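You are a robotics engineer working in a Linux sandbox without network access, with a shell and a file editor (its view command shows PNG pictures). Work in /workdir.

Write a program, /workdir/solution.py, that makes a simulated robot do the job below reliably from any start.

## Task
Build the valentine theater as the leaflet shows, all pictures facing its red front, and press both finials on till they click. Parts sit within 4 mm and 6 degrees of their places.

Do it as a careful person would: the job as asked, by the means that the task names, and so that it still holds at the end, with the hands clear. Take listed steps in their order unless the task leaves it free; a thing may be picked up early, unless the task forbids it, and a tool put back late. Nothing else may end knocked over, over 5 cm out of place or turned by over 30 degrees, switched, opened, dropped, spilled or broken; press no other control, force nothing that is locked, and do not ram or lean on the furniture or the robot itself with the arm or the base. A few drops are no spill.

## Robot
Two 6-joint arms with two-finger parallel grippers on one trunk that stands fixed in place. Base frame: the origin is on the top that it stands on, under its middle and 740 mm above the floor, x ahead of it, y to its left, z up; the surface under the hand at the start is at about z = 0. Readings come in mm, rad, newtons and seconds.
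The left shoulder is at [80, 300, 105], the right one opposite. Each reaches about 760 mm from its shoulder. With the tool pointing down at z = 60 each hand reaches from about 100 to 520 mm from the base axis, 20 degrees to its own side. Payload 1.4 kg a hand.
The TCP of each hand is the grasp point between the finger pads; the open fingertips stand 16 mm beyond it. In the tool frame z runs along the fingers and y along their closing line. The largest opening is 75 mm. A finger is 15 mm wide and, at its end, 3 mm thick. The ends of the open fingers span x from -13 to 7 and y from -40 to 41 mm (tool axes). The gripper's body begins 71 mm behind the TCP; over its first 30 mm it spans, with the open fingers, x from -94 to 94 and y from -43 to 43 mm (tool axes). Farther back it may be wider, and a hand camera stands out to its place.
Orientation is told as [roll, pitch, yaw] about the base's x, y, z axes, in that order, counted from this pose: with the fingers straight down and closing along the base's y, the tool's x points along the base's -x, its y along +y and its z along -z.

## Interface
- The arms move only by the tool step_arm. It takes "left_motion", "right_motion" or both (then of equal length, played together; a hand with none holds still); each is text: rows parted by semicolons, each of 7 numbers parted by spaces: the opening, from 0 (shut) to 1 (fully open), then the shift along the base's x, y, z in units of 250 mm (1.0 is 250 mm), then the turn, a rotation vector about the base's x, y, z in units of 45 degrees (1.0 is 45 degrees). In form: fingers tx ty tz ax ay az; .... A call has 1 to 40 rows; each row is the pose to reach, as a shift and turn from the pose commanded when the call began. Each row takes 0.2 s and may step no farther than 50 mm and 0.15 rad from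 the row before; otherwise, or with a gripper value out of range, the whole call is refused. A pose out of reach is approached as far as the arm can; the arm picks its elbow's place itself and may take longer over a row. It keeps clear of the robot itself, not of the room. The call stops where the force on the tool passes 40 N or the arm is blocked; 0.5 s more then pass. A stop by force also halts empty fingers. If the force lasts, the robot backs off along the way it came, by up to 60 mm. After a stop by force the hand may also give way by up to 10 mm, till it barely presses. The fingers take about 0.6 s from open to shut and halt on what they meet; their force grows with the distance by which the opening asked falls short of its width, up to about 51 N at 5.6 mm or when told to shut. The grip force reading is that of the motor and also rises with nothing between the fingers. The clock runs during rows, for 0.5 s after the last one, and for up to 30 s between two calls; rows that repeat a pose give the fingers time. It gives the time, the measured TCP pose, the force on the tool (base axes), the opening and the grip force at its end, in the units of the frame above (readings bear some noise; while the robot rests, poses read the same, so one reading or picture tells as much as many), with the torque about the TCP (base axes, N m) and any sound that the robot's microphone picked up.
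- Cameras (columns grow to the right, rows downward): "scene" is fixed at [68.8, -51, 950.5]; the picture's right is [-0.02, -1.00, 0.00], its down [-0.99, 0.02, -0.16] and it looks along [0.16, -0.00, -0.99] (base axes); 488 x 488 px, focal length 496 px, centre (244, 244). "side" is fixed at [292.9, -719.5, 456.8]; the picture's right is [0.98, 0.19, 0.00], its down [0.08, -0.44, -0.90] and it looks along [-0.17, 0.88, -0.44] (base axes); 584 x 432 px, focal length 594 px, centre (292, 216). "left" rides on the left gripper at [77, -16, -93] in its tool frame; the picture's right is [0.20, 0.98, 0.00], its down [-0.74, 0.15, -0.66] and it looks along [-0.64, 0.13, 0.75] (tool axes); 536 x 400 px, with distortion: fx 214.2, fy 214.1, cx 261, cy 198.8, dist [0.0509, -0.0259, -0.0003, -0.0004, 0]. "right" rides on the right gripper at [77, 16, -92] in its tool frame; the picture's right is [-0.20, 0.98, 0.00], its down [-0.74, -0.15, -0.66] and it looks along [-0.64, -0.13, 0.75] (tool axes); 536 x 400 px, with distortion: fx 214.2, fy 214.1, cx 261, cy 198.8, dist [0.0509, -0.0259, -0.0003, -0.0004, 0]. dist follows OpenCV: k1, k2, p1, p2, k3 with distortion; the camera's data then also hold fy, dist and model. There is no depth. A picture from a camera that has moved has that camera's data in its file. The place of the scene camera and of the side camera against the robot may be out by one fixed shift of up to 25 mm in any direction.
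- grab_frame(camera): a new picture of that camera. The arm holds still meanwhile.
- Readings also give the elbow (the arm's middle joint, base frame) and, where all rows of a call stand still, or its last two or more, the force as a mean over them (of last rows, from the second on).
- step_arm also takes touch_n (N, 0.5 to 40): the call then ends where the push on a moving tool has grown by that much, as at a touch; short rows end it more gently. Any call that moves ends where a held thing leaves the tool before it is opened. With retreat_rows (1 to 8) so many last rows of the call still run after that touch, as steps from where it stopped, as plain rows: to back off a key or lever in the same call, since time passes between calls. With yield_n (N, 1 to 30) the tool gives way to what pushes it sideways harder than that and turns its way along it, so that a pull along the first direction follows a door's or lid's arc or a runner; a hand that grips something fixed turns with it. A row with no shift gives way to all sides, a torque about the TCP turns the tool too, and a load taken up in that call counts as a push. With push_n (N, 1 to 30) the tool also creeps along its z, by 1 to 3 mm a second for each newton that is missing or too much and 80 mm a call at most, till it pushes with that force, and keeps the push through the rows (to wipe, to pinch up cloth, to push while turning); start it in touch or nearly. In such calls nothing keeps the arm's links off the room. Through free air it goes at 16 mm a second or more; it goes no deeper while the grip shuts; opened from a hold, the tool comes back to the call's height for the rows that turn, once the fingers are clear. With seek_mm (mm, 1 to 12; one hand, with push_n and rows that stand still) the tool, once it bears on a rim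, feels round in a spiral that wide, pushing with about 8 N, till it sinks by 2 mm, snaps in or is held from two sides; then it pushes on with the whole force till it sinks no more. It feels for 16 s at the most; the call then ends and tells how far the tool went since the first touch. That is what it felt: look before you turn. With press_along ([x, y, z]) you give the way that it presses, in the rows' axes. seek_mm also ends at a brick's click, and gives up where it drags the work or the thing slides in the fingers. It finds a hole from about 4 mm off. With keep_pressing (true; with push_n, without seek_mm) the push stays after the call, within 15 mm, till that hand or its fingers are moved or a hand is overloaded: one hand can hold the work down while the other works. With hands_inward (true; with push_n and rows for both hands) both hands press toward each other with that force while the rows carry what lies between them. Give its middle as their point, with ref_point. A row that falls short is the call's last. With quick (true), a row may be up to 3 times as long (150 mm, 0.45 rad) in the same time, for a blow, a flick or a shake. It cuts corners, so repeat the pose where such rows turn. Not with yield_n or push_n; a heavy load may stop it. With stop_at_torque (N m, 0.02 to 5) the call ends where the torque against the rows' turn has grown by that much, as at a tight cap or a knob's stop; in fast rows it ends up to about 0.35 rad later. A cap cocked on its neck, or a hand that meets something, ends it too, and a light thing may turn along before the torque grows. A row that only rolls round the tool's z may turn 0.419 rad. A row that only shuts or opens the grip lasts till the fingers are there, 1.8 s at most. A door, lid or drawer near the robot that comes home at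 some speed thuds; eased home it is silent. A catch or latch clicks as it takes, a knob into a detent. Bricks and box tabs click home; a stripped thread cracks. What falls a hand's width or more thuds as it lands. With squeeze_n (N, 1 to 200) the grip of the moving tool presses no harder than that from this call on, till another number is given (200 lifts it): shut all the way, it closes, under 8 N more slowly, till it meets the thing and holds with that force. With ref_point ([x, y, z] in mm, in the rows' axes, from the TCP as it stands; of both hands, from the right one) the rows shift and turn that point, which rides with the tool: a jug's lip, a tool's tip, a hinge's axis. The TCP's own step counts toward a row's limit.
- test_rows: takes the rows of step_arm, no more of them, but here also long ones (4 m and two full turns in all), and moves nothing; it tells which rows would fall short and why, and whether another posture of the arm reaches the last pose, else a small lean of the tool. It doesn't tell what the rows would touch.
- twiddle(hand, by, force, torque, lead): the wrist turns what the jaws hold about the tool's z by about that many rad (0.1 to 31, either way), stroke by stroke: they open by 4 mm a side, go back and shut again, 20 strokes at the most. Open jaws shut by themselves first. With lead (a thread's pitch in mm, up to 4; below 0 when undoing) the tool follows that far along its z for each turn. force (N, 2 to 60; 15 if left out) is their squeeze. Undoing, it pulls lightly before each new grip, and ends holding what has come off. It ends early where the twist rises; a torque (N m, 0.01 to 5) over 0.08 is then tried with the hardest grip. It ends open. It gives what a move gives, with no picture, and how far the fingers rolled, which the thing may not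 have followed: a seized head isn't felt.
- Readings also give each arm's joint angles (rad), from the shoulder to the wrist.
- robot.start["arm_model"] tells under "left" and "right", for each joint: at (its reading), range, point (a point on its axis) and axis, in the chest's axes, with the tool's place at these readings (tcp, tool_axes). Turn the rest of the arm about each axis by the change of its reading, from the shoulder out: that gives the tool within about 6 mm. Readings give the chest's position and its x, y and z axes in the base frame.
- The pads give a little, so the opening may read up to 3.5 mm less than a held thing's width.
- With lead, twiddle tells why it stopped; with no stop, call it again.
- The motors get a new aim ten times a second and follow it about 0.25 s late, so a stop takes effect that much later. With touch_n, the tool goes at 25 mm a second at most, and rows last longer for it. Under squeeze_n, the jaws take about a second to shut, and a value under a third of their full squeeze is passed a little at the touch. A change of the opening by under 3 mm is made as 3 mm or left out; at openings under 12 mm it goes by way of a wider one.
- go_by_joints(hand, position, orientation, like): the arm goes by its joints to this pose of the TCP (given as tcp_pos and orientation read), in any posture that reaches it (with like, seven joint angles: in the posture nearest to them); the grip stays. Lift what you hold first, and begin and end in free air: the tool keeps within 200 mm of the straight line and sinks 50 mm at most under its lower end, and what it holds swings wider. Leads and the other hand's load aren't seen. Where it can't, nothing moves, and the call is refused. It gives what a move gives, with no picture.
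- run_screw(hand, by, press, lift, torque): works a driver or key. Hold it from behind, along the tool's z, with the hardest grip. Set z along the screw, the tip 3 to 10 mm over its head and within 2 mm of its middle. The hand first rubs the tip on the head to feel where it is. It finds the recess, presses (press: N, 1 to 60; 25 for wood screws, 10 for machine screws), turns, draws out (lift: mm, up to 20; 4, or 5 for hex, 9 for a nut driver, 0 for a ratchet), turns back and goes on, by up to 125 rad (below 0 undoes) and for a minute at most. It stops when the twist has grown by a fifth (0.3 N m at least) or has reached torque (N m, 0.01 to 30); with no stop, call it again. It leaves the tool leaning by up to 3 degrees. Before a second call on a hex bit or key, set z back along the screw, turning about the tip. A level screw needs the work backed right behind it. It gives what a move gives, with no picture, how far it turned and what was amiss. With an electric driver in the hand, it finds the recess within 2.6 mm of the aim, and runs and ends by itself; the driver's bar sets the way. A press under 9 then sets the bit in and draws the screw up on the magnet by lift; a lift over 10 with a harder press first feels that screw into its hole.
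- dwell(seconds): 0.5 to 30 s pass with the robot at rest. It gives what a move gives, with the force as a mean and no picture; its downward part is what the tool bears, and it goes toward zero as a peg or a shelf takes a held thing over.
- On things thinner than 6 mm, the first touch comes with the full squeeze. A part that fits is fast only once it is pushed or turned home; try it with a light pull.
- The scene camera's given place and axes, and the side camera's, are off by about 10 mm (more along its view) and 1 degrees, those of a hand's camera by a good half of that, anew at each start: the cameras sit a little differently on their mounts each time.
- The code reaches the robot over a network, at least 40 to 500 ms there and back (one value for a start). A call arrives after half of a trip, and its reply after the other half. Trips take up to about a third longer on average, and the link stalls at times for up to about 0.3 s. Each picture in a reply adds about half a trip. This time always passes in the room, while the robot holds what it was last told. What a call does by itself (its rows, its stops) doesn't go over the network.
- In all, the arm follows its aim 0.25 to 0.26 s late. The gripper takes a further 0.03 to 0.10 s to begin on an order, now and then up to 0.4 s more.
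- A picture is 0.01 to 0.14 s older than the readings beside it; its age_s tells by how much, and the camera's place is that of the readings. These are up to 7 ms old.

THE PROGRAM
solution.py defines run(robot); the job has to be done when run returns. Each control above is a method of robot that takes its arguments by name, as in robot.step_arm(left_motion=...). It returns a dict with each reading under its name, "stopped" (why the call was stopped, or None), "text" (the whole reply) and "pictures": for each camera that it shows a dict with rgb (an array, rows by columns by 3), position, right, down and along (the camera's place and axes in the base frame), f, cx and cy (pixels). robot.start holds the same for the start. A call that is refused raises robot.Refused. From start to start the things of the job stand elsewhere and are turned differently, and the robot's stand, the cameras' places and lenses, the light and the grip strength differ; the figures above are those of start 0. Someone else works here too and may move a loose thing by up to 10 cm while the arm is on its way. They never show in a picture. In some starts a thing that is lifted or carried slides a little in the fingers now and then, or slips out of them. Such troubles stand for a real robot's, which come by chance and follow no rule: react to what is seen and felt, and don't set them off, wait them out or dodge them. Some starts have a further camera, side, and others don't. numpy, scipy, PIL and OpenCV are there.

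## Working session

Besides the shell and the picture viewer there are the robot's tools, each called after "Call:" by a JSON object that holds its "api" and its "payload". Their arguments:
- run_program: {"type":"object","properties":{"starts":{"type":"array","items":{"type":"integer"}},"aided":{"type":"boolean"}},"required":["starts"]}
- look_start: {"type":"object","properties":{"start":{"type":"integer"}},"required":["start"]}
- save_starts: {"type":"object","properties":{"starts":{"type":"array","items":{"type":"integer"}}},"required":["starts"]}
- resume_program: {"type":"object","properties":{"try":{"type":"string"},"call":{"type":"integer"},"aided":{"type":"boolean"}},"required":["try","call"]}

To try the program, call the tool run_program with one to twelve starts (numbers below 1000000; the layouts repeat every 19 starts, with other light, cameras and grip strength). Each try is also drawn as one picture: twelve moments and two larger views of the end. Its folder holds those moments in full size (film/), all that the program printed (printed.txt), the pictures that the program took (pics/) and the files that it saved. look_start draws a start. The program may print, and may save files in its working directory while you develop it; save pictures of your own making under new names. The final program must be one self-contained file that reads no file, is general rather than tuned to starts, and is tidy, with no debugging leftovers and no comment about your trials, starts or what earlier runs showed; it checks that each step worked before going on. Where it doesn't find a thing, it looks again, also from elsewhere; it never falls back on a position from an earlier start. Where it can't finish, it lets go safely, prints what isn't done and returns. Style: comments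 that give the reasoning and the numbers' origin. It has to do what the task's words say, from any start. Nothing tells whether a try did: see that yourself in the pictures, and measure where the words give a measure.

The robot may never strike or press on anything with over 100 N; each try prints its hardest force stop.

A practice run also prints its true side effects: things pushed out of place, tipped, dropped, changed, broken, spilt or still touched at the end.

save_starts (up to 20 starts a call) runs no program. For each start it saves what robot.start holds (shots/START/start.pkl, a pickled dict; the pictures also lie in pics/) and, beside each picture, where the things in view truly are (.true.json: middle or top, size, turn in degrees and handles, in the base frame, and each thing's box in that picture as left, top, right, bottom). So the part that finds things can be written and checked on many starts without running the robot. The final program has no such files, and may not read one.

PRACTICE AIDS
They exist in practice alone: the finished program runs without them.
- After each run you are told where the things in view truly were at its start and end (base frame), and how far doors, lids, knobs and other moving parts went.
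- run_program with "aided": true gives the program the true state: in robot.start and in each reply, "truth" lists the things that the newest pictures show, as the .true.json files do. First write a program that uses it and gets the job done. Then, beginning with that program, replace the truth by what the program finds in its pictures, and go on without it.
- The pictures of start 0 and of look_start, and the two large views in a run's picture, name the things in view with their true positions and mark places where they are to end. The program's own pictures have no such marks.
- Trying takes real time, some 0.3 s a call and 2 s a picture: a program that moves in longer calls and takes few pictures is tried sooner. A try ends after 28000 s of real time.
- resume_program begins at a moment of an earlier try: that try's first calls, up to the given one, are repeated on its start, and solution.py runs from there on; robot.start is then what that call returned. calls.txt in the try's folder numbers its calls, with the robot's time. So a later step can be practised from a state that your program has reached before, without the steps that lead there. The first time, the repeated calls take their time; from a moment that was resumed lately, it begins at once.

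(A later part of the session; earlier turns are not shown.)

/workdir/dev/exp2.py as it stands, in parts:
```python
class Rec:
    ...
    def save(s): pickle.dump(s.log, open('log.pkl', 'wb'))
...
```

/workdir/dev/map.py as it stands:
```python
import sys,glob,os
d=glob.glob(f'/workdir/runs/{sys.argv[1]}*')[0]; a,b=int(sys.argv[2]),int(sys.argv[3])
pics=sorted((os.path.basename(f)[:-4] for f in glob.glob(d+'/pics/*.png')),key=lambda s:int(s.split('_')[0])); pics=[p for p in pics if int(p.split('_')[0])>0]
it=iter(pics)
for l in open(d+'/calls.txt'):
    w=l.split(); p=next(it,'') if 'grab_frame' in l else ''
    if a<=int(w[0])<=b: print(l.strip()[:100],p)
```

Call:
{"api": "run_program", "payload": {"starts": [168,169,170,171,172,173,174,175,176,177,178,179]}}

```text
start 168: the program ran to its end; ended at 1473 s after 852 calls; force stops 0; side effects: none; picture: runs/039_start168/film.png
truly, at the start (base frame, mm): grooved side wall middle [367.0, 140.0, 76.0], turned -90.0 degrees; grooved side wall middle [367.0, 220.0, 76.0], turned -90.0 degrees; red scenery card middle [343.0, -205.0, 60.0], turned -90.0 degrees; pink scenery card middle [267.0, -205.0, 60.0], turned -90.0 degrees; green scenery card middle [419.0, -205.0, 60.0], turned -90.0 degrees; yellow scenery card middle [305.0, -205.0, 60.0], turned -90.0 degrees; blue scenery card middle [384.0, -205.0, 60.0], turned -90.0 degrees; theater roof middle [207.0, 190.0, 17.0], turned -90.0 degrees; gold heart crest middle [195.0, -272.0, 35.0], turned -90.0 degrees; cat actor figure middle [195.0, -198.0, 43.0], turned -90.0 degrees; gold finial middle [220.0, -135.0, 23.0], turned -90.0 degrees; gold finial middle [168.0, -135.0, 23.0], turned -90.0 degrees; tea towel middle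 [293.0, 427.0, 22.0], its own corners [[429.0, 441.0, 1.0], [309.0, 489.0, 1.0], [166.0, 343.0, 1.0], [273.0, 480.0, 30.0]], 20% lying open; theater stage middle [293.0, -10.0, 16.0], turned -90.0 degrees; theater board middle [295.0, -10.0, 10.0], turned -90.0 degrees; theater leaflet middle [560.0, -10.0, 133.0], turned -90.0 degrees
truly, at the end (base frame, mm): grooved side wall middle [305.0, -74.0, 82.0], turned 90.0 degrees; grooved side wall middle [304.0, 54.0, 82.0], turned -90.0 degrees; red scenery card middle [261.0, -11.0, 80.0], turned -90.0 degrees; pink scenery card middle [283.0, -10.0, 80.0], turned -90.0 degrees; green scenery card middle [305.0, -10.0, 80.0], turned -90.0 degrees; yellow scenery card middle [327.0, -10.0, 80.0], turned -90.0 degrees; blue scenery card middle [349.0, -10.0, 80.0], turned -90.0 degrees; theater roof middle [305.0, -10.0, 146.0], turned -90.0 degrees; gold heart crest middle [306.0, -10.0, 169.0], turned -90.0 degrees; cat actor figure middle [225.0, -41.0, 49.0], turned -90.0 degrees; gold finial middle [304.0, 57.0, 157.0], turned -173.0 degrees; gold finial middle [305.0, -76.0, 157.0], turned -180.0 degrees; tea towel middle [293.0, 427.0, 22.0], its own corners [[429.0, 441.0, 1.0], [309.0, 489.0, 1.0], [166.0, 343.0, 1.0], [273.0, 480.0, 30.0]], 20% lying open
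The theater is built.

start 169: the program ran to its end; ended at 1448 s after 767 calls; force stops 0; side effects: none; picture: runs/039_start169/film.png
truly, at the start (base frame, mm): grooved side wall middle [417.0, 190.0, 76.0], turned -90.0 degrees; grooved side wall middle [417.0, 270.0, 76.0], turned -90.0 degrees; red scenery card middle [393.0, -155.0, 60.0], turned -90.0 degrees; pink scenery card middle [317.0, -155.0, 60.0], turned -90.0 degrees; green scenery card middle [469.0, -155.0, 60.0], turned -90.0 degrees; yellow scenery card middle [355.0, -155.0, 60.0], turned -90.0 degrees; blue scenery card middle [434.0, -155.0, 60.0], turned -90.0 degrees; theater roof middle [257.0, 240.0, 17.0], turned -90.0 degrees; gold heart crest middle [245.0, -222.0, 35.0], turned -90.0 degrees; cat actor figure middle [245.0, -148.0, 43.0], turned -90.0 degrees; gold finial middle [270.0, -85.0, 23.0], turned -90.0 degrees; gold finial middle [218.0, -85.0, 23.0], turned -90.0 degrees; tea towel middle [343.0, 477.0, 22.0], its own corners [[479.0, 491.0, 1.0], [359.0, 539.0, 1.0], [216.0, 393.0, 1.0], [323.0, 530.0, 30.0]], 20% lying open; theater stage middle [343.0, 40.0, 16.0], turned -90.0 degrees; theater board middle [345.0, 40.0, 10.0], turned -90.0 degrees; theater leaflet middle [610.0, 40.0, 133.0], turned -90.0 degrees
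truly, at the end (base frame, mm): grooved side wall middle [355.0, -24.0, 82.0], turned 90.0 degrees; grooved side wall middle [355.0, 104.0, 82.0], turned -90.0 degrees; red scenery card middle [312.0, 41.0, 80.0], turned -90.0 degrees; pink scenery card middle [334.0, 41.0, 80.0], turned -90.0 degrees; green scenery card middle [356.0, 41.0, 80.0], turned -90.0 degrees; yellow scenery card middle [378.0, 41.0, 80.0], turned -90.0 degrees; blue scenery card middle [400.0, 41.0, 80.0], turned -90.0 degrees; theater roof middle [355.0, 40.0, 146.0], turned -90.0 degrees; gold heart crest middle [355.0, 40.0, 169.0], turned -90.0 degrees; cat actor figure middle [275.0, 9.0, 49.0], turned -91.0 degrees; gold finial middle [355.0, 106.0, 157.0], turned -92.0 degrees; gold finial middle [355.0, -26.0, 157.0], turned -164.0 degrees; tea towel middle [343.0, 477.0, 22.0], its own corners [[479.0, 491.0, 1.0], [359.0, 539.0, 1.0], [216.0, 393.0, 1.0], [323.0, 530.0, 30.0]], 20% lying open
The theater is built.

start 170: the program ran to its end; ended at 1484 s after 818 calls; force stops 0; side effects: none; picture: runs/039_start170/film.png
truly, at the start (base frame, mm): grooved side wall middle [367.0, 140.0, 76.0], turned -90.0 degrees; grooved side wall middle [367.0, 220.0, 76.0], turned -90.0 degrees; red scenery card middle [343.0, -205.0, 60.0], turned -90.0 degrees; pink scenery card middle [267.0, -205.0, 60.0], turned -90.0 degrees; green scenery card middle [419.0, -205.0, 60.0], turned -90.0 degrees; yellow scenery card middle [305.0, -205.0, 60.0], turned -90.0 degrees; blue scenery card middle [384.0, -205.0, 60.0], turned -90.0 degrees; theater roof middle [207.0, 190.0, 17.0], turned -90.0 degrees; gold heart crest middle [195.0, -272.0, 35.0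], turned -90.0 degrees; cat actor figure middle [195.0, -198.0, 43.0], turned -90.0 degrees; gold finial middle [220.0, -135.0, 23.0], turned -90.0 degrees; gold finial middle [168.0, -135.0, 23.0], turned -90.0 degrees; tea towel middle [293.0, 427.0, 22.0], its own corners [[429.0, 441.0, 1.0], [309.0, 489.0, 1.0], [166.0, 343.0, 1.0], [273.0, 480.0, 30.0]], 20% lying open; theater stage middle [293.0, -10.0, 16.0], turned -90.0 degrees; theater board middle [295.0, -10.0, 10.0], turned -90.0 degrees; theater leaflet middle [560.0, -10.0, 133.0], turned -90.0 degrees
truly, at the end (base frame, mm): grooved side wall middle [305.0, -74.0, 82.0], turned 90.0 degrees; grooved side wall middle [306.0, 54.0, 82.0], turned -90.0 degrees; red scenery card middle [262.0, -10.0, 80.0], turned -90.0 degrees; pink scenery card middle [283.0, -10.0, 80.0], turned -90.0 degrees; green scenery card middle [305.0, -10.0, 80.0], turned -90.0 degrees; yellow scenery card middle [327.0, -10.0, 80.0], turned -90.0 degrees; blue scenery card middle [350.0, -10.0, 80.0], turned -90.0 degrees; theater roof middle [305.0, -10.0, 146.0], turned -90.0 degrees; gold heart crest middle [305.0, -10.0, 169.0], turned -90.0 degrees; cat actor figure middle [225.0, -41.0, 49.0], turned -91.0 degrees; gold finial middle [306.0, 57.0, 157.0], turned -68.0 degrees; gold finial middle [305.0, -76.0, 157.0], turned -71.0 degrees; tea towel middle [293.0, 427.0, 22.0], its own corners [[429.0, 441.0, 1.0], [309.0, 489.0, 1.0], [166.0, 343.0, 1.0], [273.0, 480.0, 30.0]], 20% lying open
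The theater is built.

start 171: the program ran to its end; ended at 1586 s after 862 calls; force stops 0; side effects: none; picture: runs/039_start171/film.png
truly, at the start (base frame, mm): grooved side wall middle [367.0, 140.0, 76.0], turned -90.0 degrees; grooved side wall middle [367.0, 220.0, 76.0], turned -90.0 degrees; red scenery card middle [343.0, -205.0, 60.0], turned -90.0 degrees; pink scenery card middle [267.0, -205.0, 60.0], turned -90.0 degrees; green scenery card middle [419.0, -205.0, 60.0], turned -90.0 degrees; yellow scenery card middle [305.0, -205.0, 60.0], turned -90.0 degrees; blue scenery card middle [384.0, -205.0, 60.0], turned -90.0 degrees; theater roof middle [207.0, 190.0, 17.0], turned -90.0 degrees; gold heart crest middle [195.0, -272.0, 35.0], turned -90.0 degrees; cat actor figure middle [195.0, -198.0, 43.0], turned -90.0 degrees; gold finial middle [236.0, -154.0, 16.0], turned 153.0 degrees; gold finial middle [153.0, -138.0, 16.0], turned 109.0 degrees; tea towel middle [293.0, 427.0, 22.0], its own corners [[429.0, 441.0, 1.0], [309.0, 489.0, 1.0], [166.0, 343.0, 1.0], [273.0, 480.0, 30.0]], 20% lying open; theater stage middle [293.0, -10.0, 16.0], turned -90.0 degrees; theater board middle [295.0, -10.0, 10.0], turned -90.0 degrees; theater leaflet middle [560.0, -10.0, 133.0], turned -90.0 degrees
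truly, at the end (base frame, mm): grooved side wall middle [305.0, -73.0, 82.0], turned 90.0 degrees; grooved side wall middle [305.0, 54.0, 82.0], turned -90.0 degrees; red scenery card middle [261.0, -10.0, 80.0], turned -90.0 degrees; pink scenery card middle [283.0, -10.0, 80.0], turned -90.0 degrees; green scenery card middle [305.0, -10.0, 80.0], turned -90.0 degrees; yellow scenery card middle [327.0, -10.0, 80.0], turned -90.0 degrees; blue scenery card middle [349.0, -10.0, 80.0], turned -90.0 degrees; theater roof middle [305.0, -10.0, 146.0], turned -90.0 degrees; gold heart crest middle [305.0, -10.0, 169.0], turned -90.0 degrees; cat actor figure middle [225.0, -41.0, 49.0], turned -90.0 degrees; gold finial middle [305.0, -76.0, 157.0], turned -168.0 degrees; gold finial middle [305.0, 56.0, 157.0], turned 173.0 degrees; tea towel middle [293.0, 427.0, 22.0], its own corners [[429.0, 441.0, 1.0], [309.0, 489.0, 1.0], [166.0, 343.0, 1.0], [273.0, 480.0, 30.0]], 20% lying open
The theater is built.

start 172: the program ran to its end; ended at 1404 s after 821 calls; force stops 0; side effects: none; picture: runs/039_start172/film.png
truly, at the start (base frame, mm): grooved side wall middle [417.0, 190.0, 76.0], turned -90.0 degrees; grooved side wall middle [417.0, 270.0, 76.0], turned -90.0 degrees; red scenery card middle [393.0, -155.0, 60.0], turned -90.0 degrees; pink scenery card middle [317.0, -155.0, 60.0], turned -90.0 degrees; green scenery card middle [470.0, -155.0, 60.0], turned -90.0 degrees; yellow scenery card middle [355.0, -155.0, 60.0], turned -90.0 degrees; blue scenery card middle [434.0, -155.0, 60.0], turned -90.0 degrees; theater roof middle [235.0, 289.0, 17.0], turned -24.0 degrees; gold heart crest middle [245.0, -222.0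, 35.0], turned -90.0 degrees; cat actor figure middle [245.0, -148.0, 43.0], turned -90.0 degrees; gold finial middle [288.0, -99.0, 16.0], turned -139.0 degrees; gold finial middle [218.0, -85.0, 23.0], turned -90.0 degrees; tea towel middle [343.0, 477.0, 22.0], its own corners [[479.0, 491.0, 1.0], [359.0, 539.0, 1.0], [216.0, 393.0, 1.0], [323.0, 530.0, 30.0]], 20% lying open; theater stage middle [343.0, 40.0, 16.0], turned -90.0 degrees; theater board middle [345.0, 40.0, 10.0], turned -90.0 degrees; theater leaflet middle [611.0, 31.0, 133.0], turned -90.0 degrees
truly, at the end (base frame, mm): grooved side wall middle [355.0, -24.0, 82.0], turned 90.0 degrees; grooved side wall middle [355.0, 104.0, 82.0], turned -90.0 degrees; red scenery card middle [312.0, 39.0, 80.0], turned -90.0 degrees; pink scenery card middle [334.0, 39.0, 80.0], turned -90.0 degrees; green scenery card middle [356.0, 39.0, 80.0], turned -90.0 degrees; yellow scenery card middle [378.0, 39.0, 80.0], turned -90.0 degrees; blue scenery card middle [400.0, 39.0, 80.0], turned -90.0 degrees; theater roof middle [356.0, 40.0, 146.0], turned -90.0 degrees; gold heart crest middle [356.0, 40.0, 169.0], turned -90.0 degrees; cat actor figure middle [275.0, 9.0, 49.0], turned -90.0 degrees; gold finial middle [355.0, 106.0, 157.0], turned 162.0 degrees; gold finial middle [355.0, -27.0, 157.0], turned -164.0 degrees; tea towel middle [343.0, 477.0, 22.0], its own corners [[479.0, 491.0, 1.0], [359.0, 539.0, 1.0], [216.0, 393.0, 1.0], [323.0, 530.0, 30.0]], 20% lying open
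The theater is built.

start 173: the program ran to its end; ended at 1420 s after 872 calls; force stops 0; side effects: none; picture: runs/039_start173/film.png
truly, at the start (base frame, mm): grooved side wall middle [571.0, 193.0, 76.0], turned -135.0 degrees; grooved side wall middle [627.0, 250.0, 76.0], turned -135.0 degrees; red scenery card middle [310.0, -34.0, 60.0], turned -135.0 degrees; pink scenery card middle [256.0, 20.0, 60.0], turned -135.0 degrees; green scenery card middle [364.0, -88.0, 60.0], turned -135.0 degrees; yellow scenery card middle [283.0, -7.0, 60.0], turned -135.0 degrees; blue scenery card middle [339.0, -63.0, 60.0], turned -135.0 degrees; theater roof middle [464.0, 431.0, 16.0], turned 119.0 degrees; gold heart crest middle [158.0, 23.0, 35.0], turned -135.0 degrees; cat actor figure middle [210.0, 76.0, 43.0], turned -135.0 degrees; gold finial middle [272.0, 103.0, 23.0], turned -135.0 degrees; gold finial middle [235.0, 139.0, 23.0], turned -135.0 degrees; theater stage middle [412.0, 139.0, 16.0], turned -135.0 degrees; theater board middle [414.0, 138.0, 10.0], turned -135.0 degrees; tea towel middle [721.0, 448.0, 22.0], its own corners [[828.0, 362.0, 1.0], [777.0, 481.0, 1.0], [572.0, 478.0, 1.0], [745.0, 500.0, 30.0]], 20% lying open; theater leaflet middle [601.0, -49.0, 133.0], turned -135.0 degrees
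truly, at the end (base frame, mm): grooved side wall middle [375.0, 86.0, 82.0], turned 45.0 degrees; grooved side wall middle [465.0, 177.0, 82.0], turned -135.0 degrees; red scenery card middle [390.0, 163.0, 80.0], turned -135.0 degrees; pink scenery card middle [405.0, 147.0, 80.0], turned -135.0 degrees; green scenery card middle [421.0, 132.0, 80.0], turned -135.0 degrees; yellow scenery card middle [436.0, 116.0, 80.0], turned -135.0 degrees; blue scenery card middle [452.0, 100.0, 80.0], turned -135.0 degrees; theater roof middle [421.0, 132.0, 146.0], turned 45.0 degrees; gold heart crest middle [421.0, 131.0, 169.0], turned -136.0 degrees; cat actor figure middle [342.0, 166.0, 49.0], turned -135.0 degrees; gold finial middle [468.0, 179.0, 157.0], turned -135.0 degrees; gold finial middle [374.0, 85.0, 157.0], turned -135.0 degrees; theater leaflet middle [602.0, -51.0, 133.0], turned -135.0 degrees; theater stage middle [412.0, 140.0, 16.0], turned -135.0 degrees
The theater is built.

start 174: the program ran to its end; ended at 1590 s after 786 calls; force stops 0; side effects: none; picture: runs/039_start174/film.png
truly, at the start (base frame, mm): grooved side wall middle [367.0, 190.0, 76.0], turned -90.0 degrees; grooved side wall middle [367.0, 270.0, 76.0], turned -90.0 degrees; red scenery card middle [343.0, -155.0, 60.0], turned -90.0 degrees; pink scenery card middle [267.0, -155.0, 60.0], turned -90.0 degrees; green scenery card middle [419.0, -155.0, 60.0], turned -90.0 degrees; yellow scenery card middle [305.0, -155.0, 60.0], turned -90.0 degrees; blue scenery card middle [384.0, -155.0, 60.0], turned -90.0 degrees; theater roof middle [207.0, 240.0, 17.0], turned -90.0 degrees; gold heart crest middle [195.0, -222.0, 35.0], turned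 -90.0 degrees; cat actor figure middle [195.0, -148.0, 43.0], turned -90.0 degrees; gold finial middle [220.0, -85.0, 23.0], turned -90.0 degrees; gold finial middle [168.0, -85.0, 23.0], turned -90.0 degrees; tea towel middle [293.0, 477.0, 22.0], its own corners [[429.0, 491.0, 1.0], [309.0, 539.0, 1.0], [166.0, 393.0, 1.0], [273.0, 530.0, 30.0]], 20% lying open; theater stage middle [293.0, 40.0, 16.0], turned -90.0 degrees; theater board middle [295.0, 40.0, 10.0], turned -90.0 degrees; theater leaflet middle [565.0, 29.0, 133.0], turned -91.0 degrees
truly, at the end (base frame, mm): grooved side wall middle [305.0, -24.0, 82.0], turned 90.0 degrees; grooved side wall middle [305.0, 104.0, 82.0], turned -90.0 degrees; red scenery card middle [261.0, 39.0, 80.0], turned -90.0 degrees; pink scenery card middle [283.0, 39.0, 80.0], turned -90.0 degrees; green scenery card middle [305.0, 39.0, 80.0], turned -90.0 degrees; yellow scenery card middle [327.0, 39.0, 80.0], turned -90.0 degrees; blue scenery card middle [349.0, 39.0, 80.0], turned -90.0 degrees; theater roof middle [305.0, 40.0, 146.0], turned -90.0 degrees; gold heart crest middle [305.0, 40.0, 169.0], turned -90.0 degrees; cat actor figure middle [225.0, 9.0, 49.0], turned -89.0 degrees; gold finial middle [305.0, 107.0, 157.0], turned -86.0 degrees; gold finial middle [305.0, -26.0, 157.0], turned -76.0 degrees; tea towel middle [293.0, 477.0, 22.0], its own corners [[429.0, 491.0, 1.0], [309.0, 539.0, 1.0], [166.0, 393.0, 1.0], [273.0, 530.0, 30.0]], 20% lying open
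The theater is built.

start 175: the program ran to its end; ended at 1318 s after 786 calls; force stops 0; side effects: none; picture: runs/039_start175/film.png
truly, at the start (base frame, mm): grooved side wall middle [417.0, 240.0, 76.0], turned -90.0 degrees; grooved side wall middle [417.0, 320.0, 76.0], turned -90.0 degrees; red scenery card middle [393.0, -105.0, 60.0], turned -90.0 degrees; pink scenery card middle [317.0, -105.0, 60.0], turned -90.0 degrees; green scenery card middle [470.0, -105.0, 60.0], turned -90.0 degrees; yellow scenery card middle [355.0, -105.0, 60.0], turned -90.0 degrees; blue scenery card middle [434.0, -105.0, 60.0], turned -90.0 degrees; theater roof middle [209.0, 326.0, 17.0], turned -82.0 degrees; gold heart crest middle [245.0, -172.0, 35.0], turned -90.0 degrees; cat actor figure middle [245.0, -98.0, 43.0], turned -90.0 degrees; gold finial middle [257.0, -59.0, 16.0], turned -98.0 degrees; gold finial middle [218.0, -35.0, 23.0], turned -90.0 degrees; theater stage middle [343.0, 90.0, 16.0], turned -90.0 degrees; theater board middle [345.0, 90.0, 10.0], turned -90.0 degrees; tea towel middle [343.0, 527.0, 22.0], its own corners [[479.0, 541.0, 1.0], [359.0, 589.0, 1.0], [216.0, 443.0, 1.0], [323.0, 580.0, 30.0]], 20% lying open; theater leaflet middle [610.0, 90.0, 133.0], turned -90.0 degrees
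truly, at the end (base frame, mm): grooved side wall middle [355.0, 27.0, 82.0], turned 90.0 degrees; grooved side wall middle [355.0, 154.0, 82.0], turned -90.0 degrees; red scenery card middle [312.0, 91.0, 80.0], turned -90.0 degrees; pink scenery card middle [333.0, 91.0, 80.0], turned -90.0 degrees; green scenery card middle [356.0, 91.0, 80.0], turned -90.0 degrees; yellow scenery card middle [378.0, 91.0, 80.0], turned -90.0 degrees; blue scenery card middle [400.0, 91.0, 80.0], turned -90.0 degrees; theater roof middle [355.0, 90.0, 146.0], turned -90.0 degrees; gold heart crest middle [355.0, 89.0, 169.0], turned -90.0 degrees; cat actor figure middle [275.0, 59.0, 49.0], turned -89.0 degrees; gold finial middle [355.0, 156.0, 157.0], turned -143.0 degrees; gold finial middle [355.0, 24.0, 157.0], turned -90.0 degrees; tea towel middle [343.0, 527.0, 22.0], its own corners [[479.0, 541.0, 1.0], [359.0, 589.0, 1.0], [216.0, 443.0, 1.0], [323.0, 580.0, 30.0]], 20% lying open
The theater is built.

start 176: the program ran to its end; ended at 1395 s after 797 calls; force stops 0; side effects: none; picture: runs/039_start176/film.png
truly, at the start (base frame, mm): grooved side wall middle [417.0, 290.0, 76.0], turned -90.0 degrees; grooved side wall middle [417.0, 370.0, 76.0], turned -90.0 degrees; red scenery card middle [393.0, -55.0, 60.0], turned -90.0 degrees; pink scenery card middle [317.0, -55.0, 60.0], turned -90.0 degrees; green scenery card middle [469.0, -55.0, 60.0], turned -90.0 degrees; yellow scenery card middle [355.0, -55.0, 60.0], turned -90.0 degrees; blue scenery card middle [434.0, -55.0, 60.0], turned -90.0 degrees; theater roof middle [257.0, 340.0, 17.0], turned -90.0 degrees; gold heart crest middle [245.0, -122.0, 35.0], turned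 -90.0 degrees; cat actor figure middle [245.0, -48.0, 43.0], turned -90.0 degrees; gold finial middle [270.0, 15.0, 23.0], turned -90.0 degrees; gold finial middle [218.0, 15.0, 23.0], turned -90.0 degrees; theater stage middle [343.0, 140.0, 16.0], turned -90.0 degrees; theater board middle [345.0, 140.0, 10.0], turned -90.0 degrees; theater leaflet middle [615.0, 128.0, 133.0], turned -90.0 degrees; tea towel middle [343.0, 577.0, 22.0], its own corners [[479.0, 591.0, 1.0], [359.0, 639.0, 1.0], [216.0, 493.0, 1.0], [323.0, 630.0, 30.0]], 20% lying open
truly, at the end (base frame, mm): grooved side wall middle [356.0, 76.0, 82.0], turned 90.0 degrees; grooved side wall middle [355.0, 204.0, 82.0], turned -90.0 degrees; red scenery card middle [311.0, 141.0, 80.0], turned -90.0 degrees; pink scenery card middle [333.0, 141.0, 80.0], turned -90.0 degrees; green scenery card middle [355.0, 141.0, 80.0], turned -90.0 degrees; yellow scenery card middle [377.0, 141.0, 80.0], turned -90.0 degrees; blue scenery card middle [399.0, 141.0, 80.0], turned -90.0 degrees; theater roof middle [355.0, 141.0, 146.0], turned -90.0 degrees; gold heart crest middle [355.0, 140.0, 169.0], turned -89.0 degrees; cat actor figure middle [275.0, 109.0, 49.0], turned -90.0 degrees; gold finial middle [355.0, 207.0, 157.0], turned -44.0 degrees; gold finial middle [356.0, 74.0, 157.0], turned -83.0 degrees; tea towel middle [343.0, 577.0, 22.0], its own corners [[479.0, 591.0, 1.0], [359.0, 639.0, 1.0], [216.0, 493.0, 1.0], [323.0, 630.0, 30.0]], 20% lying open; theater stage middle [343.0, 140.0, 16.0], turned -90.0 degrees
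The theater is built.

start 177: the program ran to its end; ended at 1456 s after 844 calls; force stops 0; side effects: none; picture: runs/039_start177/film.png
truly, at the start (base frame, mm): grooved side wall middle [367.0, 90.0, 76.0], turned -90.0 degrees; grooved side wall middle [367.0, 170.0, 76.0], turned -90.0 degrees; red scenery card middle [343.0, -255.0, 60.0], turned -90.0 degrees; pink scenery card middle [267.0, -255.0, 60.0], turned -90.0 degrees; green scenery card middle [419.0, -255.0, 60.0], turned -90.0 degrees; yellow scenery card middle [305.0, -255.0, 60.0], turned -90.0 degrees; blue scenery card middle [384.0, -255.0, 60.0], turned -90.0 degrees; theater roof middle [207.0, 140.0, 17.0], turned -90.0 degrees; gold heart crest middle [195.0, -322.0, 35.0], turned -90.0 degrees; cat actor figure middle [195.0, -248.0, 43.0], turned -90.0 degrees; gold finial middle [208.0, -170.0, 16.0], turned -124.0 degrees; gold finial middle [168.0, -185.0, 23.0], turned -90.0 degrees; tea towel middle [293.0, 377.0, 22.0], its own corners [[429.0, 391.0, 1.0], [309.0, 439.0, 1.0], [166.0, 293.0, 1.0], [273.0, 430.0, 30.0]], 20% lying open; theater stage middle [293.0, -60.0, 16.0], turned -90.0 degrees; theater board middle [295.0, -60.0, 10.0], turned -90.0 degrees; theater leaflet middle [564.0, -56.0, 133.0], turned -91.0 degrees
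truly, at the end (base frame, mm): grooved side wall middle [305.0, -124.0, 82.0], turned 90.0 degrees; grooved side wall middle [305.0, 3.0, 82.0], turned -90.0 degrees; red scenery card middle [261.0, -61.0, 80.0], turned -90.0 degrees; pink scenery card middle [283.0, -61.0, 80.0], turned -90.0 degrees; green scenery card middle [305.0, -61.0, 80.0], turned -90.0 degrees; yellow scenery card middle [327.0, -61.0, 80.0], turned -90.0 degrees; blue scenery card middle [349.0, -61.0, 80.0], turned -90.0 degrees; theater roof middle [305.0, -61.0, 146.0], turned -90.0 degrees; gold heart crest middle [306.0, -61.0, 169.0], turned -90.0 degrees; cat actor figure middle [225.0, -92.0, 49.0], turned -90.0 degrees; gold finial middle [305.0, 6.0, 157.0], turned 107.0 degrees; gold finial middle [305.0, -126.0, 157.0], turned -61.0 degrees; tea towel middle [293.0, 377.0, 22.0], its own corners [[429.0, 391.0, 1.0], [309.0, 439.0, 1.0], [166.0, 293.0, 1.0], [273.0, 430.0, 30.0]], 20% lying open
The theater is built.

start 178: the program ran to its end; ended at 1439 s after 795 calls; force stops 0; side effects: none; picture: runs/039_start178/film.png
truly, at the start (base frame, mm): grooved side wall middle [417.0, 190.0, 76.0], turned -90.0 degrees; grooved side wall middle [417.0, 270.0, 76.0], turned -90.0 degrees; red scenery card middle [393.0, -155.0, 60.0], turned -90.0 degrees; pink scenery card middle [317.0, -155.0, 60.0], turned -90.0 degrees; green scenery card middle [470.0, -155.0, 60.0], turned -90.0 degrees; yellow scenery card middle [355.0, -155.0, 60.0], turned -90.0 degrees; blue scenery card middle [434.0, -155.0, 60.0], turned -90.0 degrees; theater roof middle [230.0, 277.0, 17.0], turned -18.0 degrees; gold heart crest middle [245.0, -222.0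, 35.0], turned -90.0 degrees; cat actor figure middle [245.0, -148.0, 43.0], turned -90.0 degrees; gold finial middle [278.0, -101.0, 16.0], turned -122.0 degrees; gold finial middle [218.0, -85.0, 23.0], turned -90.0 degrees; tea towel middle [343.0, 477.0, 22.0], its own corners [[479.0, 491.0, 1.0], [359.0, 539.0, 1.0], [216.0, 393.0, 1.0], [323.0, 530.0, 30.0]], 20% lying open; theater stage middle [343.0, 40.0, 16.0], turned -90.0 degrees; theater board middle [345.0, 40.0, 10.0], turned -90.0 degrees; theater leaflet middle [610.0, 40.0, 133.0], turned -90.0 degrees
truly, at the end (base frame, mm): grooved side wall middle [355.0, -24.0, 82.0], turned 90.0 degrees; grooved side wall middle [355.0, 104.0, 82.0], turned -90.0 degrees; red scenery card middle [311.0, 40.0, 80.0], turned -90.0 degrees; pink scenery card middle [333.0, 40.0, 80.0], turned -90.0 degrees; green scenery card middle [355.0, 40.0, 80.0], turned -90.0 degrees; yellow scenery card middle [377.0, 40.0, 80.0], turned -90.0 degrees; blue scenery card middle [399.0, 40.0, 80.0], turned -90.0 degrees; theater roof middle [355.0, 40.0, 146.0], turned -90.0 degrees; gold heart crest middle [356.0, 40.0, 169.0], turned -91.0 degrees; cat actor figure middle [275.0, 9.0, 49.0], turned -90.0 degrees; gold finial middle [355.0, 106.0, 157.0], turned 179.0 degrees; gold finial middle [355.0, -26.0, 157.0], turned -162.0 degrees; tea towel middle [343.0, 477.0, 22.0], its own corners [[479.0, 491.0, 1.0], [359.0, 539.0, 1.0], [216.0, 393.0, 1.0], [323.0, 530.0, 30.0]], 20% lying open
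The theater is built.

start 179: the program ran to its end; ended at 589 s after 236 calls; force stops 0; side effects: none; picture: runs/039_start179/film.png
truly, at the start (base frame, mm): grooved side wall middle [417.0, 90.0, 76.0], turned -90.0 degrees; grooved side wall middle [417.0, 170.0, 76.0], turned -90.0 degrees; red scenery card middle [393.0, -255.0, 60.0], turned -90.0 degrees; pink scenery card middle [317.0, -255.0, 60.0], turned -90.0 degrees; green scenery card middle [469.0, -255.0, 60.0], turned -90.0 degrees; yellow scenery card middle [355.0, -255.0, 60.0], turned -90.0 degrees; blue scenery card middle [434.0, -255.0, 60.0], turned -90.0 degrees; theater roof middle [257.0, 140.0, 17.0], turned -90.0 degrees; gold heart crest middle [245.0, -322.0, 35.0], turned -90.0 degrees; cat actor figure middle [245.0, -248.0, 43.0], turned -90.0 degrees; gold finial middle [272.0, -202.0, 16.0], turned 134.0 degrees; gold finial middle [218.0, -185.0, 23.0], turned -90.0 degrees; tea towel middle [343.0, 377.0, 22.0], its own corners [[479.0, 391.0, 1.0], [359.0, 439.0, 1.0], [216.0, 293.0, 1.0], [323.0, 430.0, 30.0]], 20% lying open; theater stage middle [343.0, -60.0, 16.0], turned -90.0 degrees; theater board middle [345.0, -60.0, 10.0], turned -90.0 degrees; theater leaflet middle [610.0, -60.0, 133.0], turned -90.0 degrees
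truly, at the end (base frame, mm): grooved side wall middle [355.0, -123.0, 82.0], turned 90.0 degrees; grooved side wall middle [355.0, 3.0, 82.0], turned -90.0 degrees; red scenery card middle [392.0, -255.0, 60.0], turned -90.0 degrees; pink scenery card middle [317.0, -255.0, 60.0], turned -90.0 degrees; green scenery card middle [469.0, -255.0, 60.0], turned -90.0 degrees; yellow scenery card middle [355.0, -255.0, 60.0], turned -90.0 degrees; blue scenery card middle [340.0, -476.0, 2.0], turned -111.0 degrees; theater roof middle [257.0, 140.0, 17.0], turned -90.0 degrees; gold heart crest middle [245.0, -322.0, 35.0], turned -90.0 degrees; cat actor figure middle [245.0, -248.0, 43.0], turned -90.0 degrees; gold finial middle [272.0, -202.0, 16.0], turned 134.0 degrees; gold finial middle [218.0, -185.0, 23.0], turned -90.0 degrees; tea towel middle [343.0, 377.0, 22.0], its own corners [[479.0, 391.0, 1.0], [359.0, 439.0, 1.0], [216.0, 293.0, 1.0], [323.0, 430.0, 30.0]], 20% lying open
Setback: a part slipped out of the right hand.
Not in place: blue, yellow, green, pink, curtain, roof, finial_a, finial_b, cat, heart
```

```bash
cd /workdir; cmp solution.py tmp/final_037.py && echo same; ls runs/039_start179; cat runs/039_start179/printed.txt; tail -40 runs/039_start179/calls.txt | cut -c1-220
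```

```text
same
calls.txt
film
film.png
pics
printed.txt
solution.py
Setback: a part slipped out of the right hand.
Not in place: blue, yellow, green, pink, curtain, roof, finial_a, finial_b, cat, heart
197 506.7 s step_arm
198 507.9 s step_arm
199 509.0 s step_arm
200 510.1 s step_arm
201 511.3 s step_arm
202 512.6 s step_arm
203 514.0 s step_arm
204 515.3 s step_arm
205 516.6 s step_arm
206 518.1 s step_arm
207 519.2 s step_arm
208 520.3 s step_arm
209 521.4 s step_arm
210 522.5 s step_arm
211 523.6 s step_arm
212 524.8 s step_arm
213 525.9 s step_arm
214 527.5 s step_arm
215 530.2 s step_arm
216 530.6 s grab_frame
217 531.2 s grab_frame
218 541.5 s step_arm
219 546.8 s step_arm
220 547.2 s grab_frame
221 551.4 s step_arm
222 560.0 s step_arm
223 560.4 s grab_frame
224 562.9 s step_arm
225 564.4 s step_arm
226 564.8 s grab_frame
227 567.4 s step_arm
228 569.1 s step_arm
229 571.4 s step_arm
230 571.8 s grab_frame
231 578.0 s step_arm
232 579.7 s step_arm
233 580.1 s grab_frame
234 580.8 s grab_frame
235 581.4 s grab_frame
236 589.1 s step_arm
```

View /workdir/runs/039_start179/film.png

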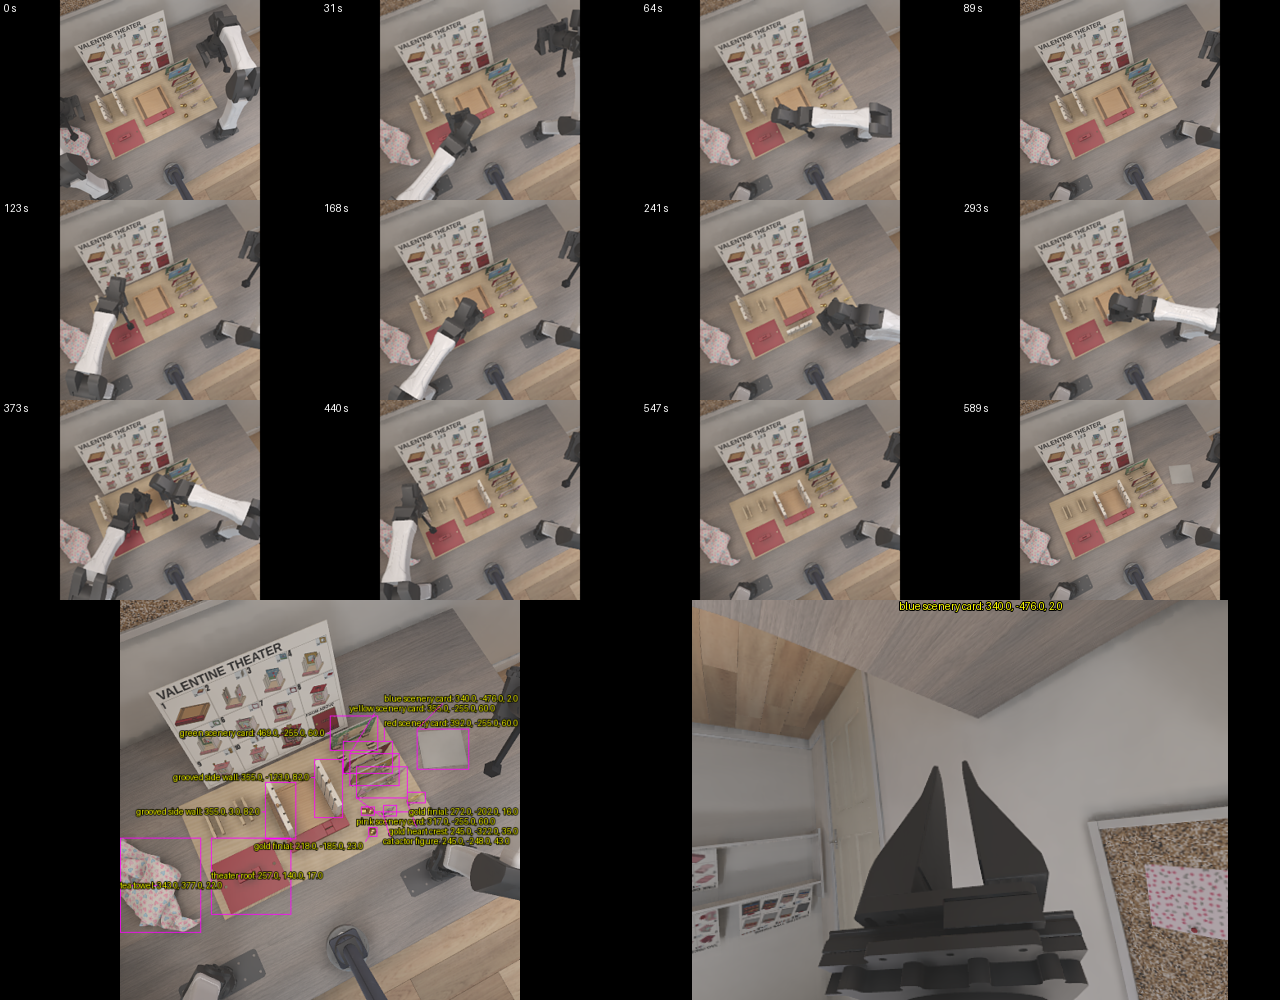

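```bash
cd /workdir; ls runs/039_start179/pics | tail -16; python3 dev/map.py 039_start179 214 236 2>&1 | tail -30; grep -n "slipped out of" -n solution.py | head
```

```text
254_right.json
254_right.png
258_scene.json
258_scene.png
261_right.json
261_right.png
264_right.json
264_right.png
268_right.json
268_right.png
272_left.json
272_left.png
273_right.json
273_right.png
274_scene.json
274_scene.png
214 527.5 s step_arm 
215 530.2 s step_arm 
216 530.6 s grab_frame 253_left
217 531.2 s grab_frame 254_right
218 541.5 s step_arm 
219 546.8 s step_arm 
220 547.2 s grab_frame 258_scene
221 551.4 s step_arm 
222 560.0 s step_arm 
223 560.4 s grab_frame 261_right
224 562.9 s step_arm 
225 564.4 s step_arm 
226 564.8 s grab_frame 264_right
227 567.4 s step_arm 
228 569.1 s step_arm 
229 571.4 s step_arm 
230 571.8 s grab_frame 268_right
231 578.0 s step_arm 
232 579.7 s step_arm 
233 580.1 s grab_frame 272_left
234 580.8 s grab_frame 273_right
235 581.4 s grab_frame 274_scene
236 589.1 s step_arm 
1037:                raise Dropped(f'a part slipped out of the {hand} hand')
```

```bash
cd /workdir; ls runs | tail -26; for d in runs/038_* runs/039_*; do echo "== $d: $(cat $d/printed.txt | tr '\n' '|' | cut -c1-300)"; cmp -s $d/solution.py solution.py || echo DIFFERENT; done
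```

```text
037_start156
037_start157
037_start158
037_start159
037_start160
037_start161
037_start162
037_start163
037_start164
037_start165
037_start166
037_start167
038_start160
038_start162
039_start168
039_start169
039_start170
039_start171
039_start172
039_start173
039_start174
039_start175
039_start176
039_start177
039_start178
039_start179
== runs/038_start160: The theater is built.|
DIFFERENT
== runs/038_start162: The theater is built.|
DIFFERENT
== runs/039_start168: The theater is built.|
== runs/039_start169: The theater is built.|
== runs/039_start170: The theater is built.|
== runs/039_start171: The theater is built.|
== runs/039_start172: The theater is built.|
== runs/039_start173: The theater is built.|
== runs/039_start174: The theater is built.|
== runs/039_start175: The theater is built.|
== runs/039_start176: The theater is built.|
== runs/039_start177: The theater is built.|
== runs/039_start178: The theater is built.|
== runs/039_start179: Setback: a part slipped out of the right hand.|Not in place: blue, yellow, green, pink, curtain, roof, finial_a, finial_b, cat, heart|
```

```bash
cd /workdir; python3 - <<'E'
from PIL import Image
d='runs/039_start179/pics/'
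n=['261_right','264_right','268_right','273_right','274_scene','258_scene']
W=Image.new('RGB',(536*3,488*2))
for i,k in enumerate(n):
    W.paste(Image.open(d+k+'.png').convert('RGB'),(536*(i%3),488*(i//3)))
W.save('tmp/drop179.png')
E
sed -n 1010,1045p solution.py
```

```text
    def __init__(self, robot, belief):
        self.robot, self.belief = robot, belief
        self.reading, self.reply = {}, None
        self.note(robot.start)
        self.aim = dict(self.reading)  # what the next call's rows count from, in the terms of the readings
        self.grip = dict(left=OPEN, right=OPEN)
        self.lenses = {hand: View(hand + ' camera', robot.start['pictures'][hand]) for hand in SIDE}

    def note(self, reply):
        self.reply = reply
        for hand in SIDE:
            self.reading[hand] = tool_reading(reply, hand)
            self.belief.read_arm(hand, solve(FIRST_JOINT[hand], self.reading[hand]), reply[hand + '_gripper_width'])

    def play(self, hand, aims, **options):
        """Commands these poses, one a row."""
        for k in range(0, len(aims), 40):
            rows = [(self.grip[hand] / OPEN, *gap(T, self.aim[hand]) / ROW) for T in aims[k:k + 40]]
            text = '; '.join(' '.join(f'{v:.5f}' for v in row) for row in rows)
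            try:
                self.note(self.robot.step_arm(**{hand + '_motion': text}, **options))
            except self.robot.Refused as refusal:
                raise Trouble(f'a move of the {hand} hand was refused: {refusal}') from refusal
            self.aim[hand] = aims[k:k + 40][-1]
            empty = self.belief.opening[hand] < 0.8 or 'left the tool' in str(self.reply['stopped'])
            if empty and hand in self.belief.holder.values():
                self.aim[hand] = self.reading[hand]
                raise Dropped(f'a part slipped out of the {hand} hand')
            if self.reply['stopped'] or any('out of reach' in key for key in self.reply):
                self.aim[hand] = self.reading[hand]
                raise Trouble(f'the {hand} hand was stopped: {self.reply["stopped"] or "out of reach"}')

    def glide(self, hand, aims):
        """Plays aims in free air.  The arm comes to rest a little off its aim, about half of it by chance;
        counting the next rows from nearer to where it is makes up for the other half."""
        self.play(hand, aims)
```

View /workdir/tmp/drop179.png

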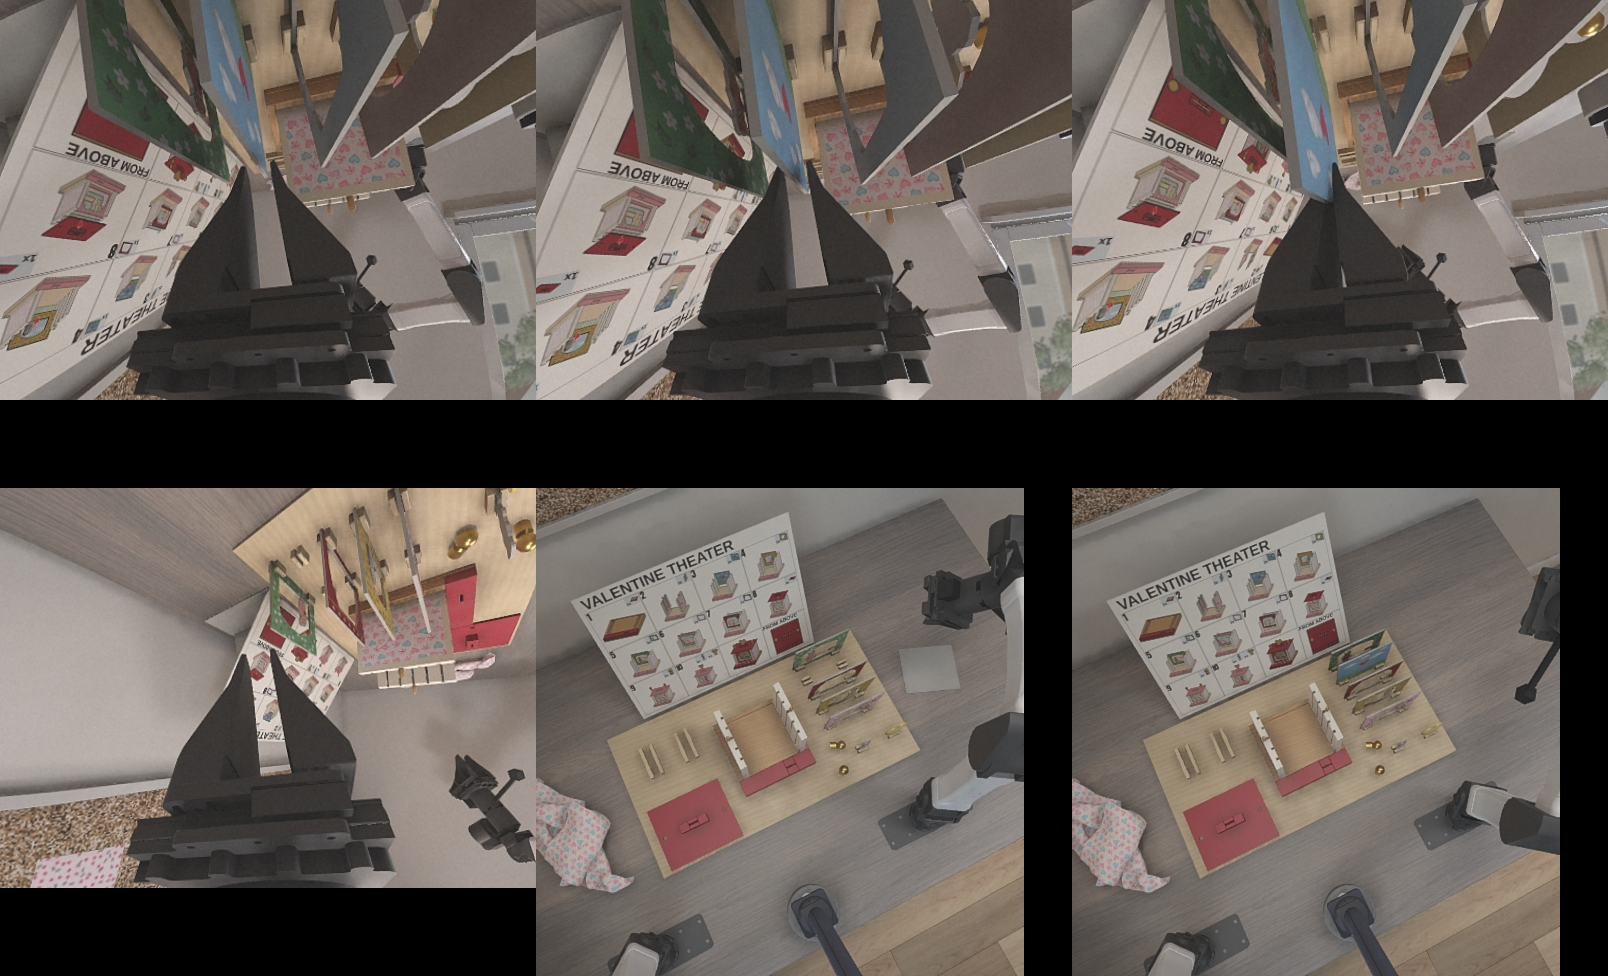

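```bash
cd /workdir; grep -n -i "roof" solution.py | head -50; ls runs/039_start173/film; for d in runs/037_*; do echo "$d: $(cat $d/printed.txt | tr '\n' '|' | cut -c1-200)"; cmp -s $d/solution.py solution.py || echo DIFFERENT; done
```

```text
164:BOARD_TOP, SLOT_FLOOR, STAGE_TOP, WALL_TOP, ROOF_TOP = 6.0, 12.0, 26.0, 134.3, 138.8
211:def roof_shape():
259:SHAPES = dict(board=board_shape(), stage=stage_shape(), wall_a=wall_shape(), wall_b=wall_shape(), roof=roof_shape(),
1145:    lean, and the walls room to shift; the roof and the finials are loose, and are searched for."""
1358:    if part == 'roof':
1366:        # In its slot it stands too near the roof for a finger behind it, so it has to be held by its edges there.
1460:        for _ in range(100000 * self.part.startswith(('wall', 'finial', 'roof'))):
1466:                    and self.others.distance(cloud).min() > (14 if self.part == 'roof' else 24)):
1533:STEPS = ('wall_a', 'wall_b', *CARDS, 'roof', 'finial_a', 'finial_b', 'cat', 'heart')  # as in the leaflet
1538:LOOSE = dict(roof=('red', [pose(rz(a), (0, 0, BOARD_TOP)) for a in range(-90, 90, 3)], [(66, 80, 0), (-66, -80, 0)]),
1581:    if part == 'roof':
1585:    if part == 'heart':  # the roof may lie either way round, but the heart is to face the front
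1586:        turn = 180 * (at('roof')[0, :3] @ at('stage')[0, :3] < 0)
1587:        return Place(lambda: [at('roof') @ pose(rz(turn), (0, 0, 4.5))], ['roof'], 15.5)
1588:    wall, peg = 'wall_b' if part == 'finial_a' else 'wall_a', (0, PEG_Y - WALL_Y, ROOF_TOP - SLOT_FLOOR)
1601:    """Where a part comes to rest that falls straight down from T.  The roof tips till its middle is lowest."""
1606:    if part != 'roof':
1652:        self.last_seen = {part: np.array([-90.0, 200 if part == 'roof' else -125]) for part in LOOSE}
1682:        was, size = belief.value.get(part), 2 if part == 'roof' else 1
1699:            twins = [was, was @ pose(rz(180))]  # the roof looks the same either way round
1705:            # It may lean on something: a finial on the board's edge, the roof on whatever is under it.
1707:            if part == 'roof':
1750:        moves = [([part], PUSHED)] + [([part], FALLEN)] * (part == 'roof')
2137:        # Up to the roof, each part would shut out the one before it.  The last four stand by themselves, so one
2140:            if not job.build(part) and 'roof' not in job.built:
00_0s.png
01_64s.png
02_122s.png
03_209s.png
04_335s.png
05_517s.png
06_697s.png
07_826s.png
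08_963s.png
09_1120s.png
10_1265s.png
11_1420s.png
runs/037_start156: Setback: a part slipped out of the right hand.|The theater is built.|
runs/037_start157: The theater is built.|
runs/037_start158: The theater is built.|
runs/037_start159: The theater is built.|
runs/037_start160: Setback: the wall_a has slid in the fingers.|The theater is built.|
runs/037_start161: The theater is built.|
runs/037_start162: Setback: the wall_a has slid in the fingers.|The theater is built.|
runs/037_start163: Setback: the finial_a is not where it was seen.|The theater is built.|
runs/037_start164: The theater is built.|
runs/037_start165: The theater is built.|
runs/037_start166: The theater is built.|
runs/037_start167: The theater is built.|
```

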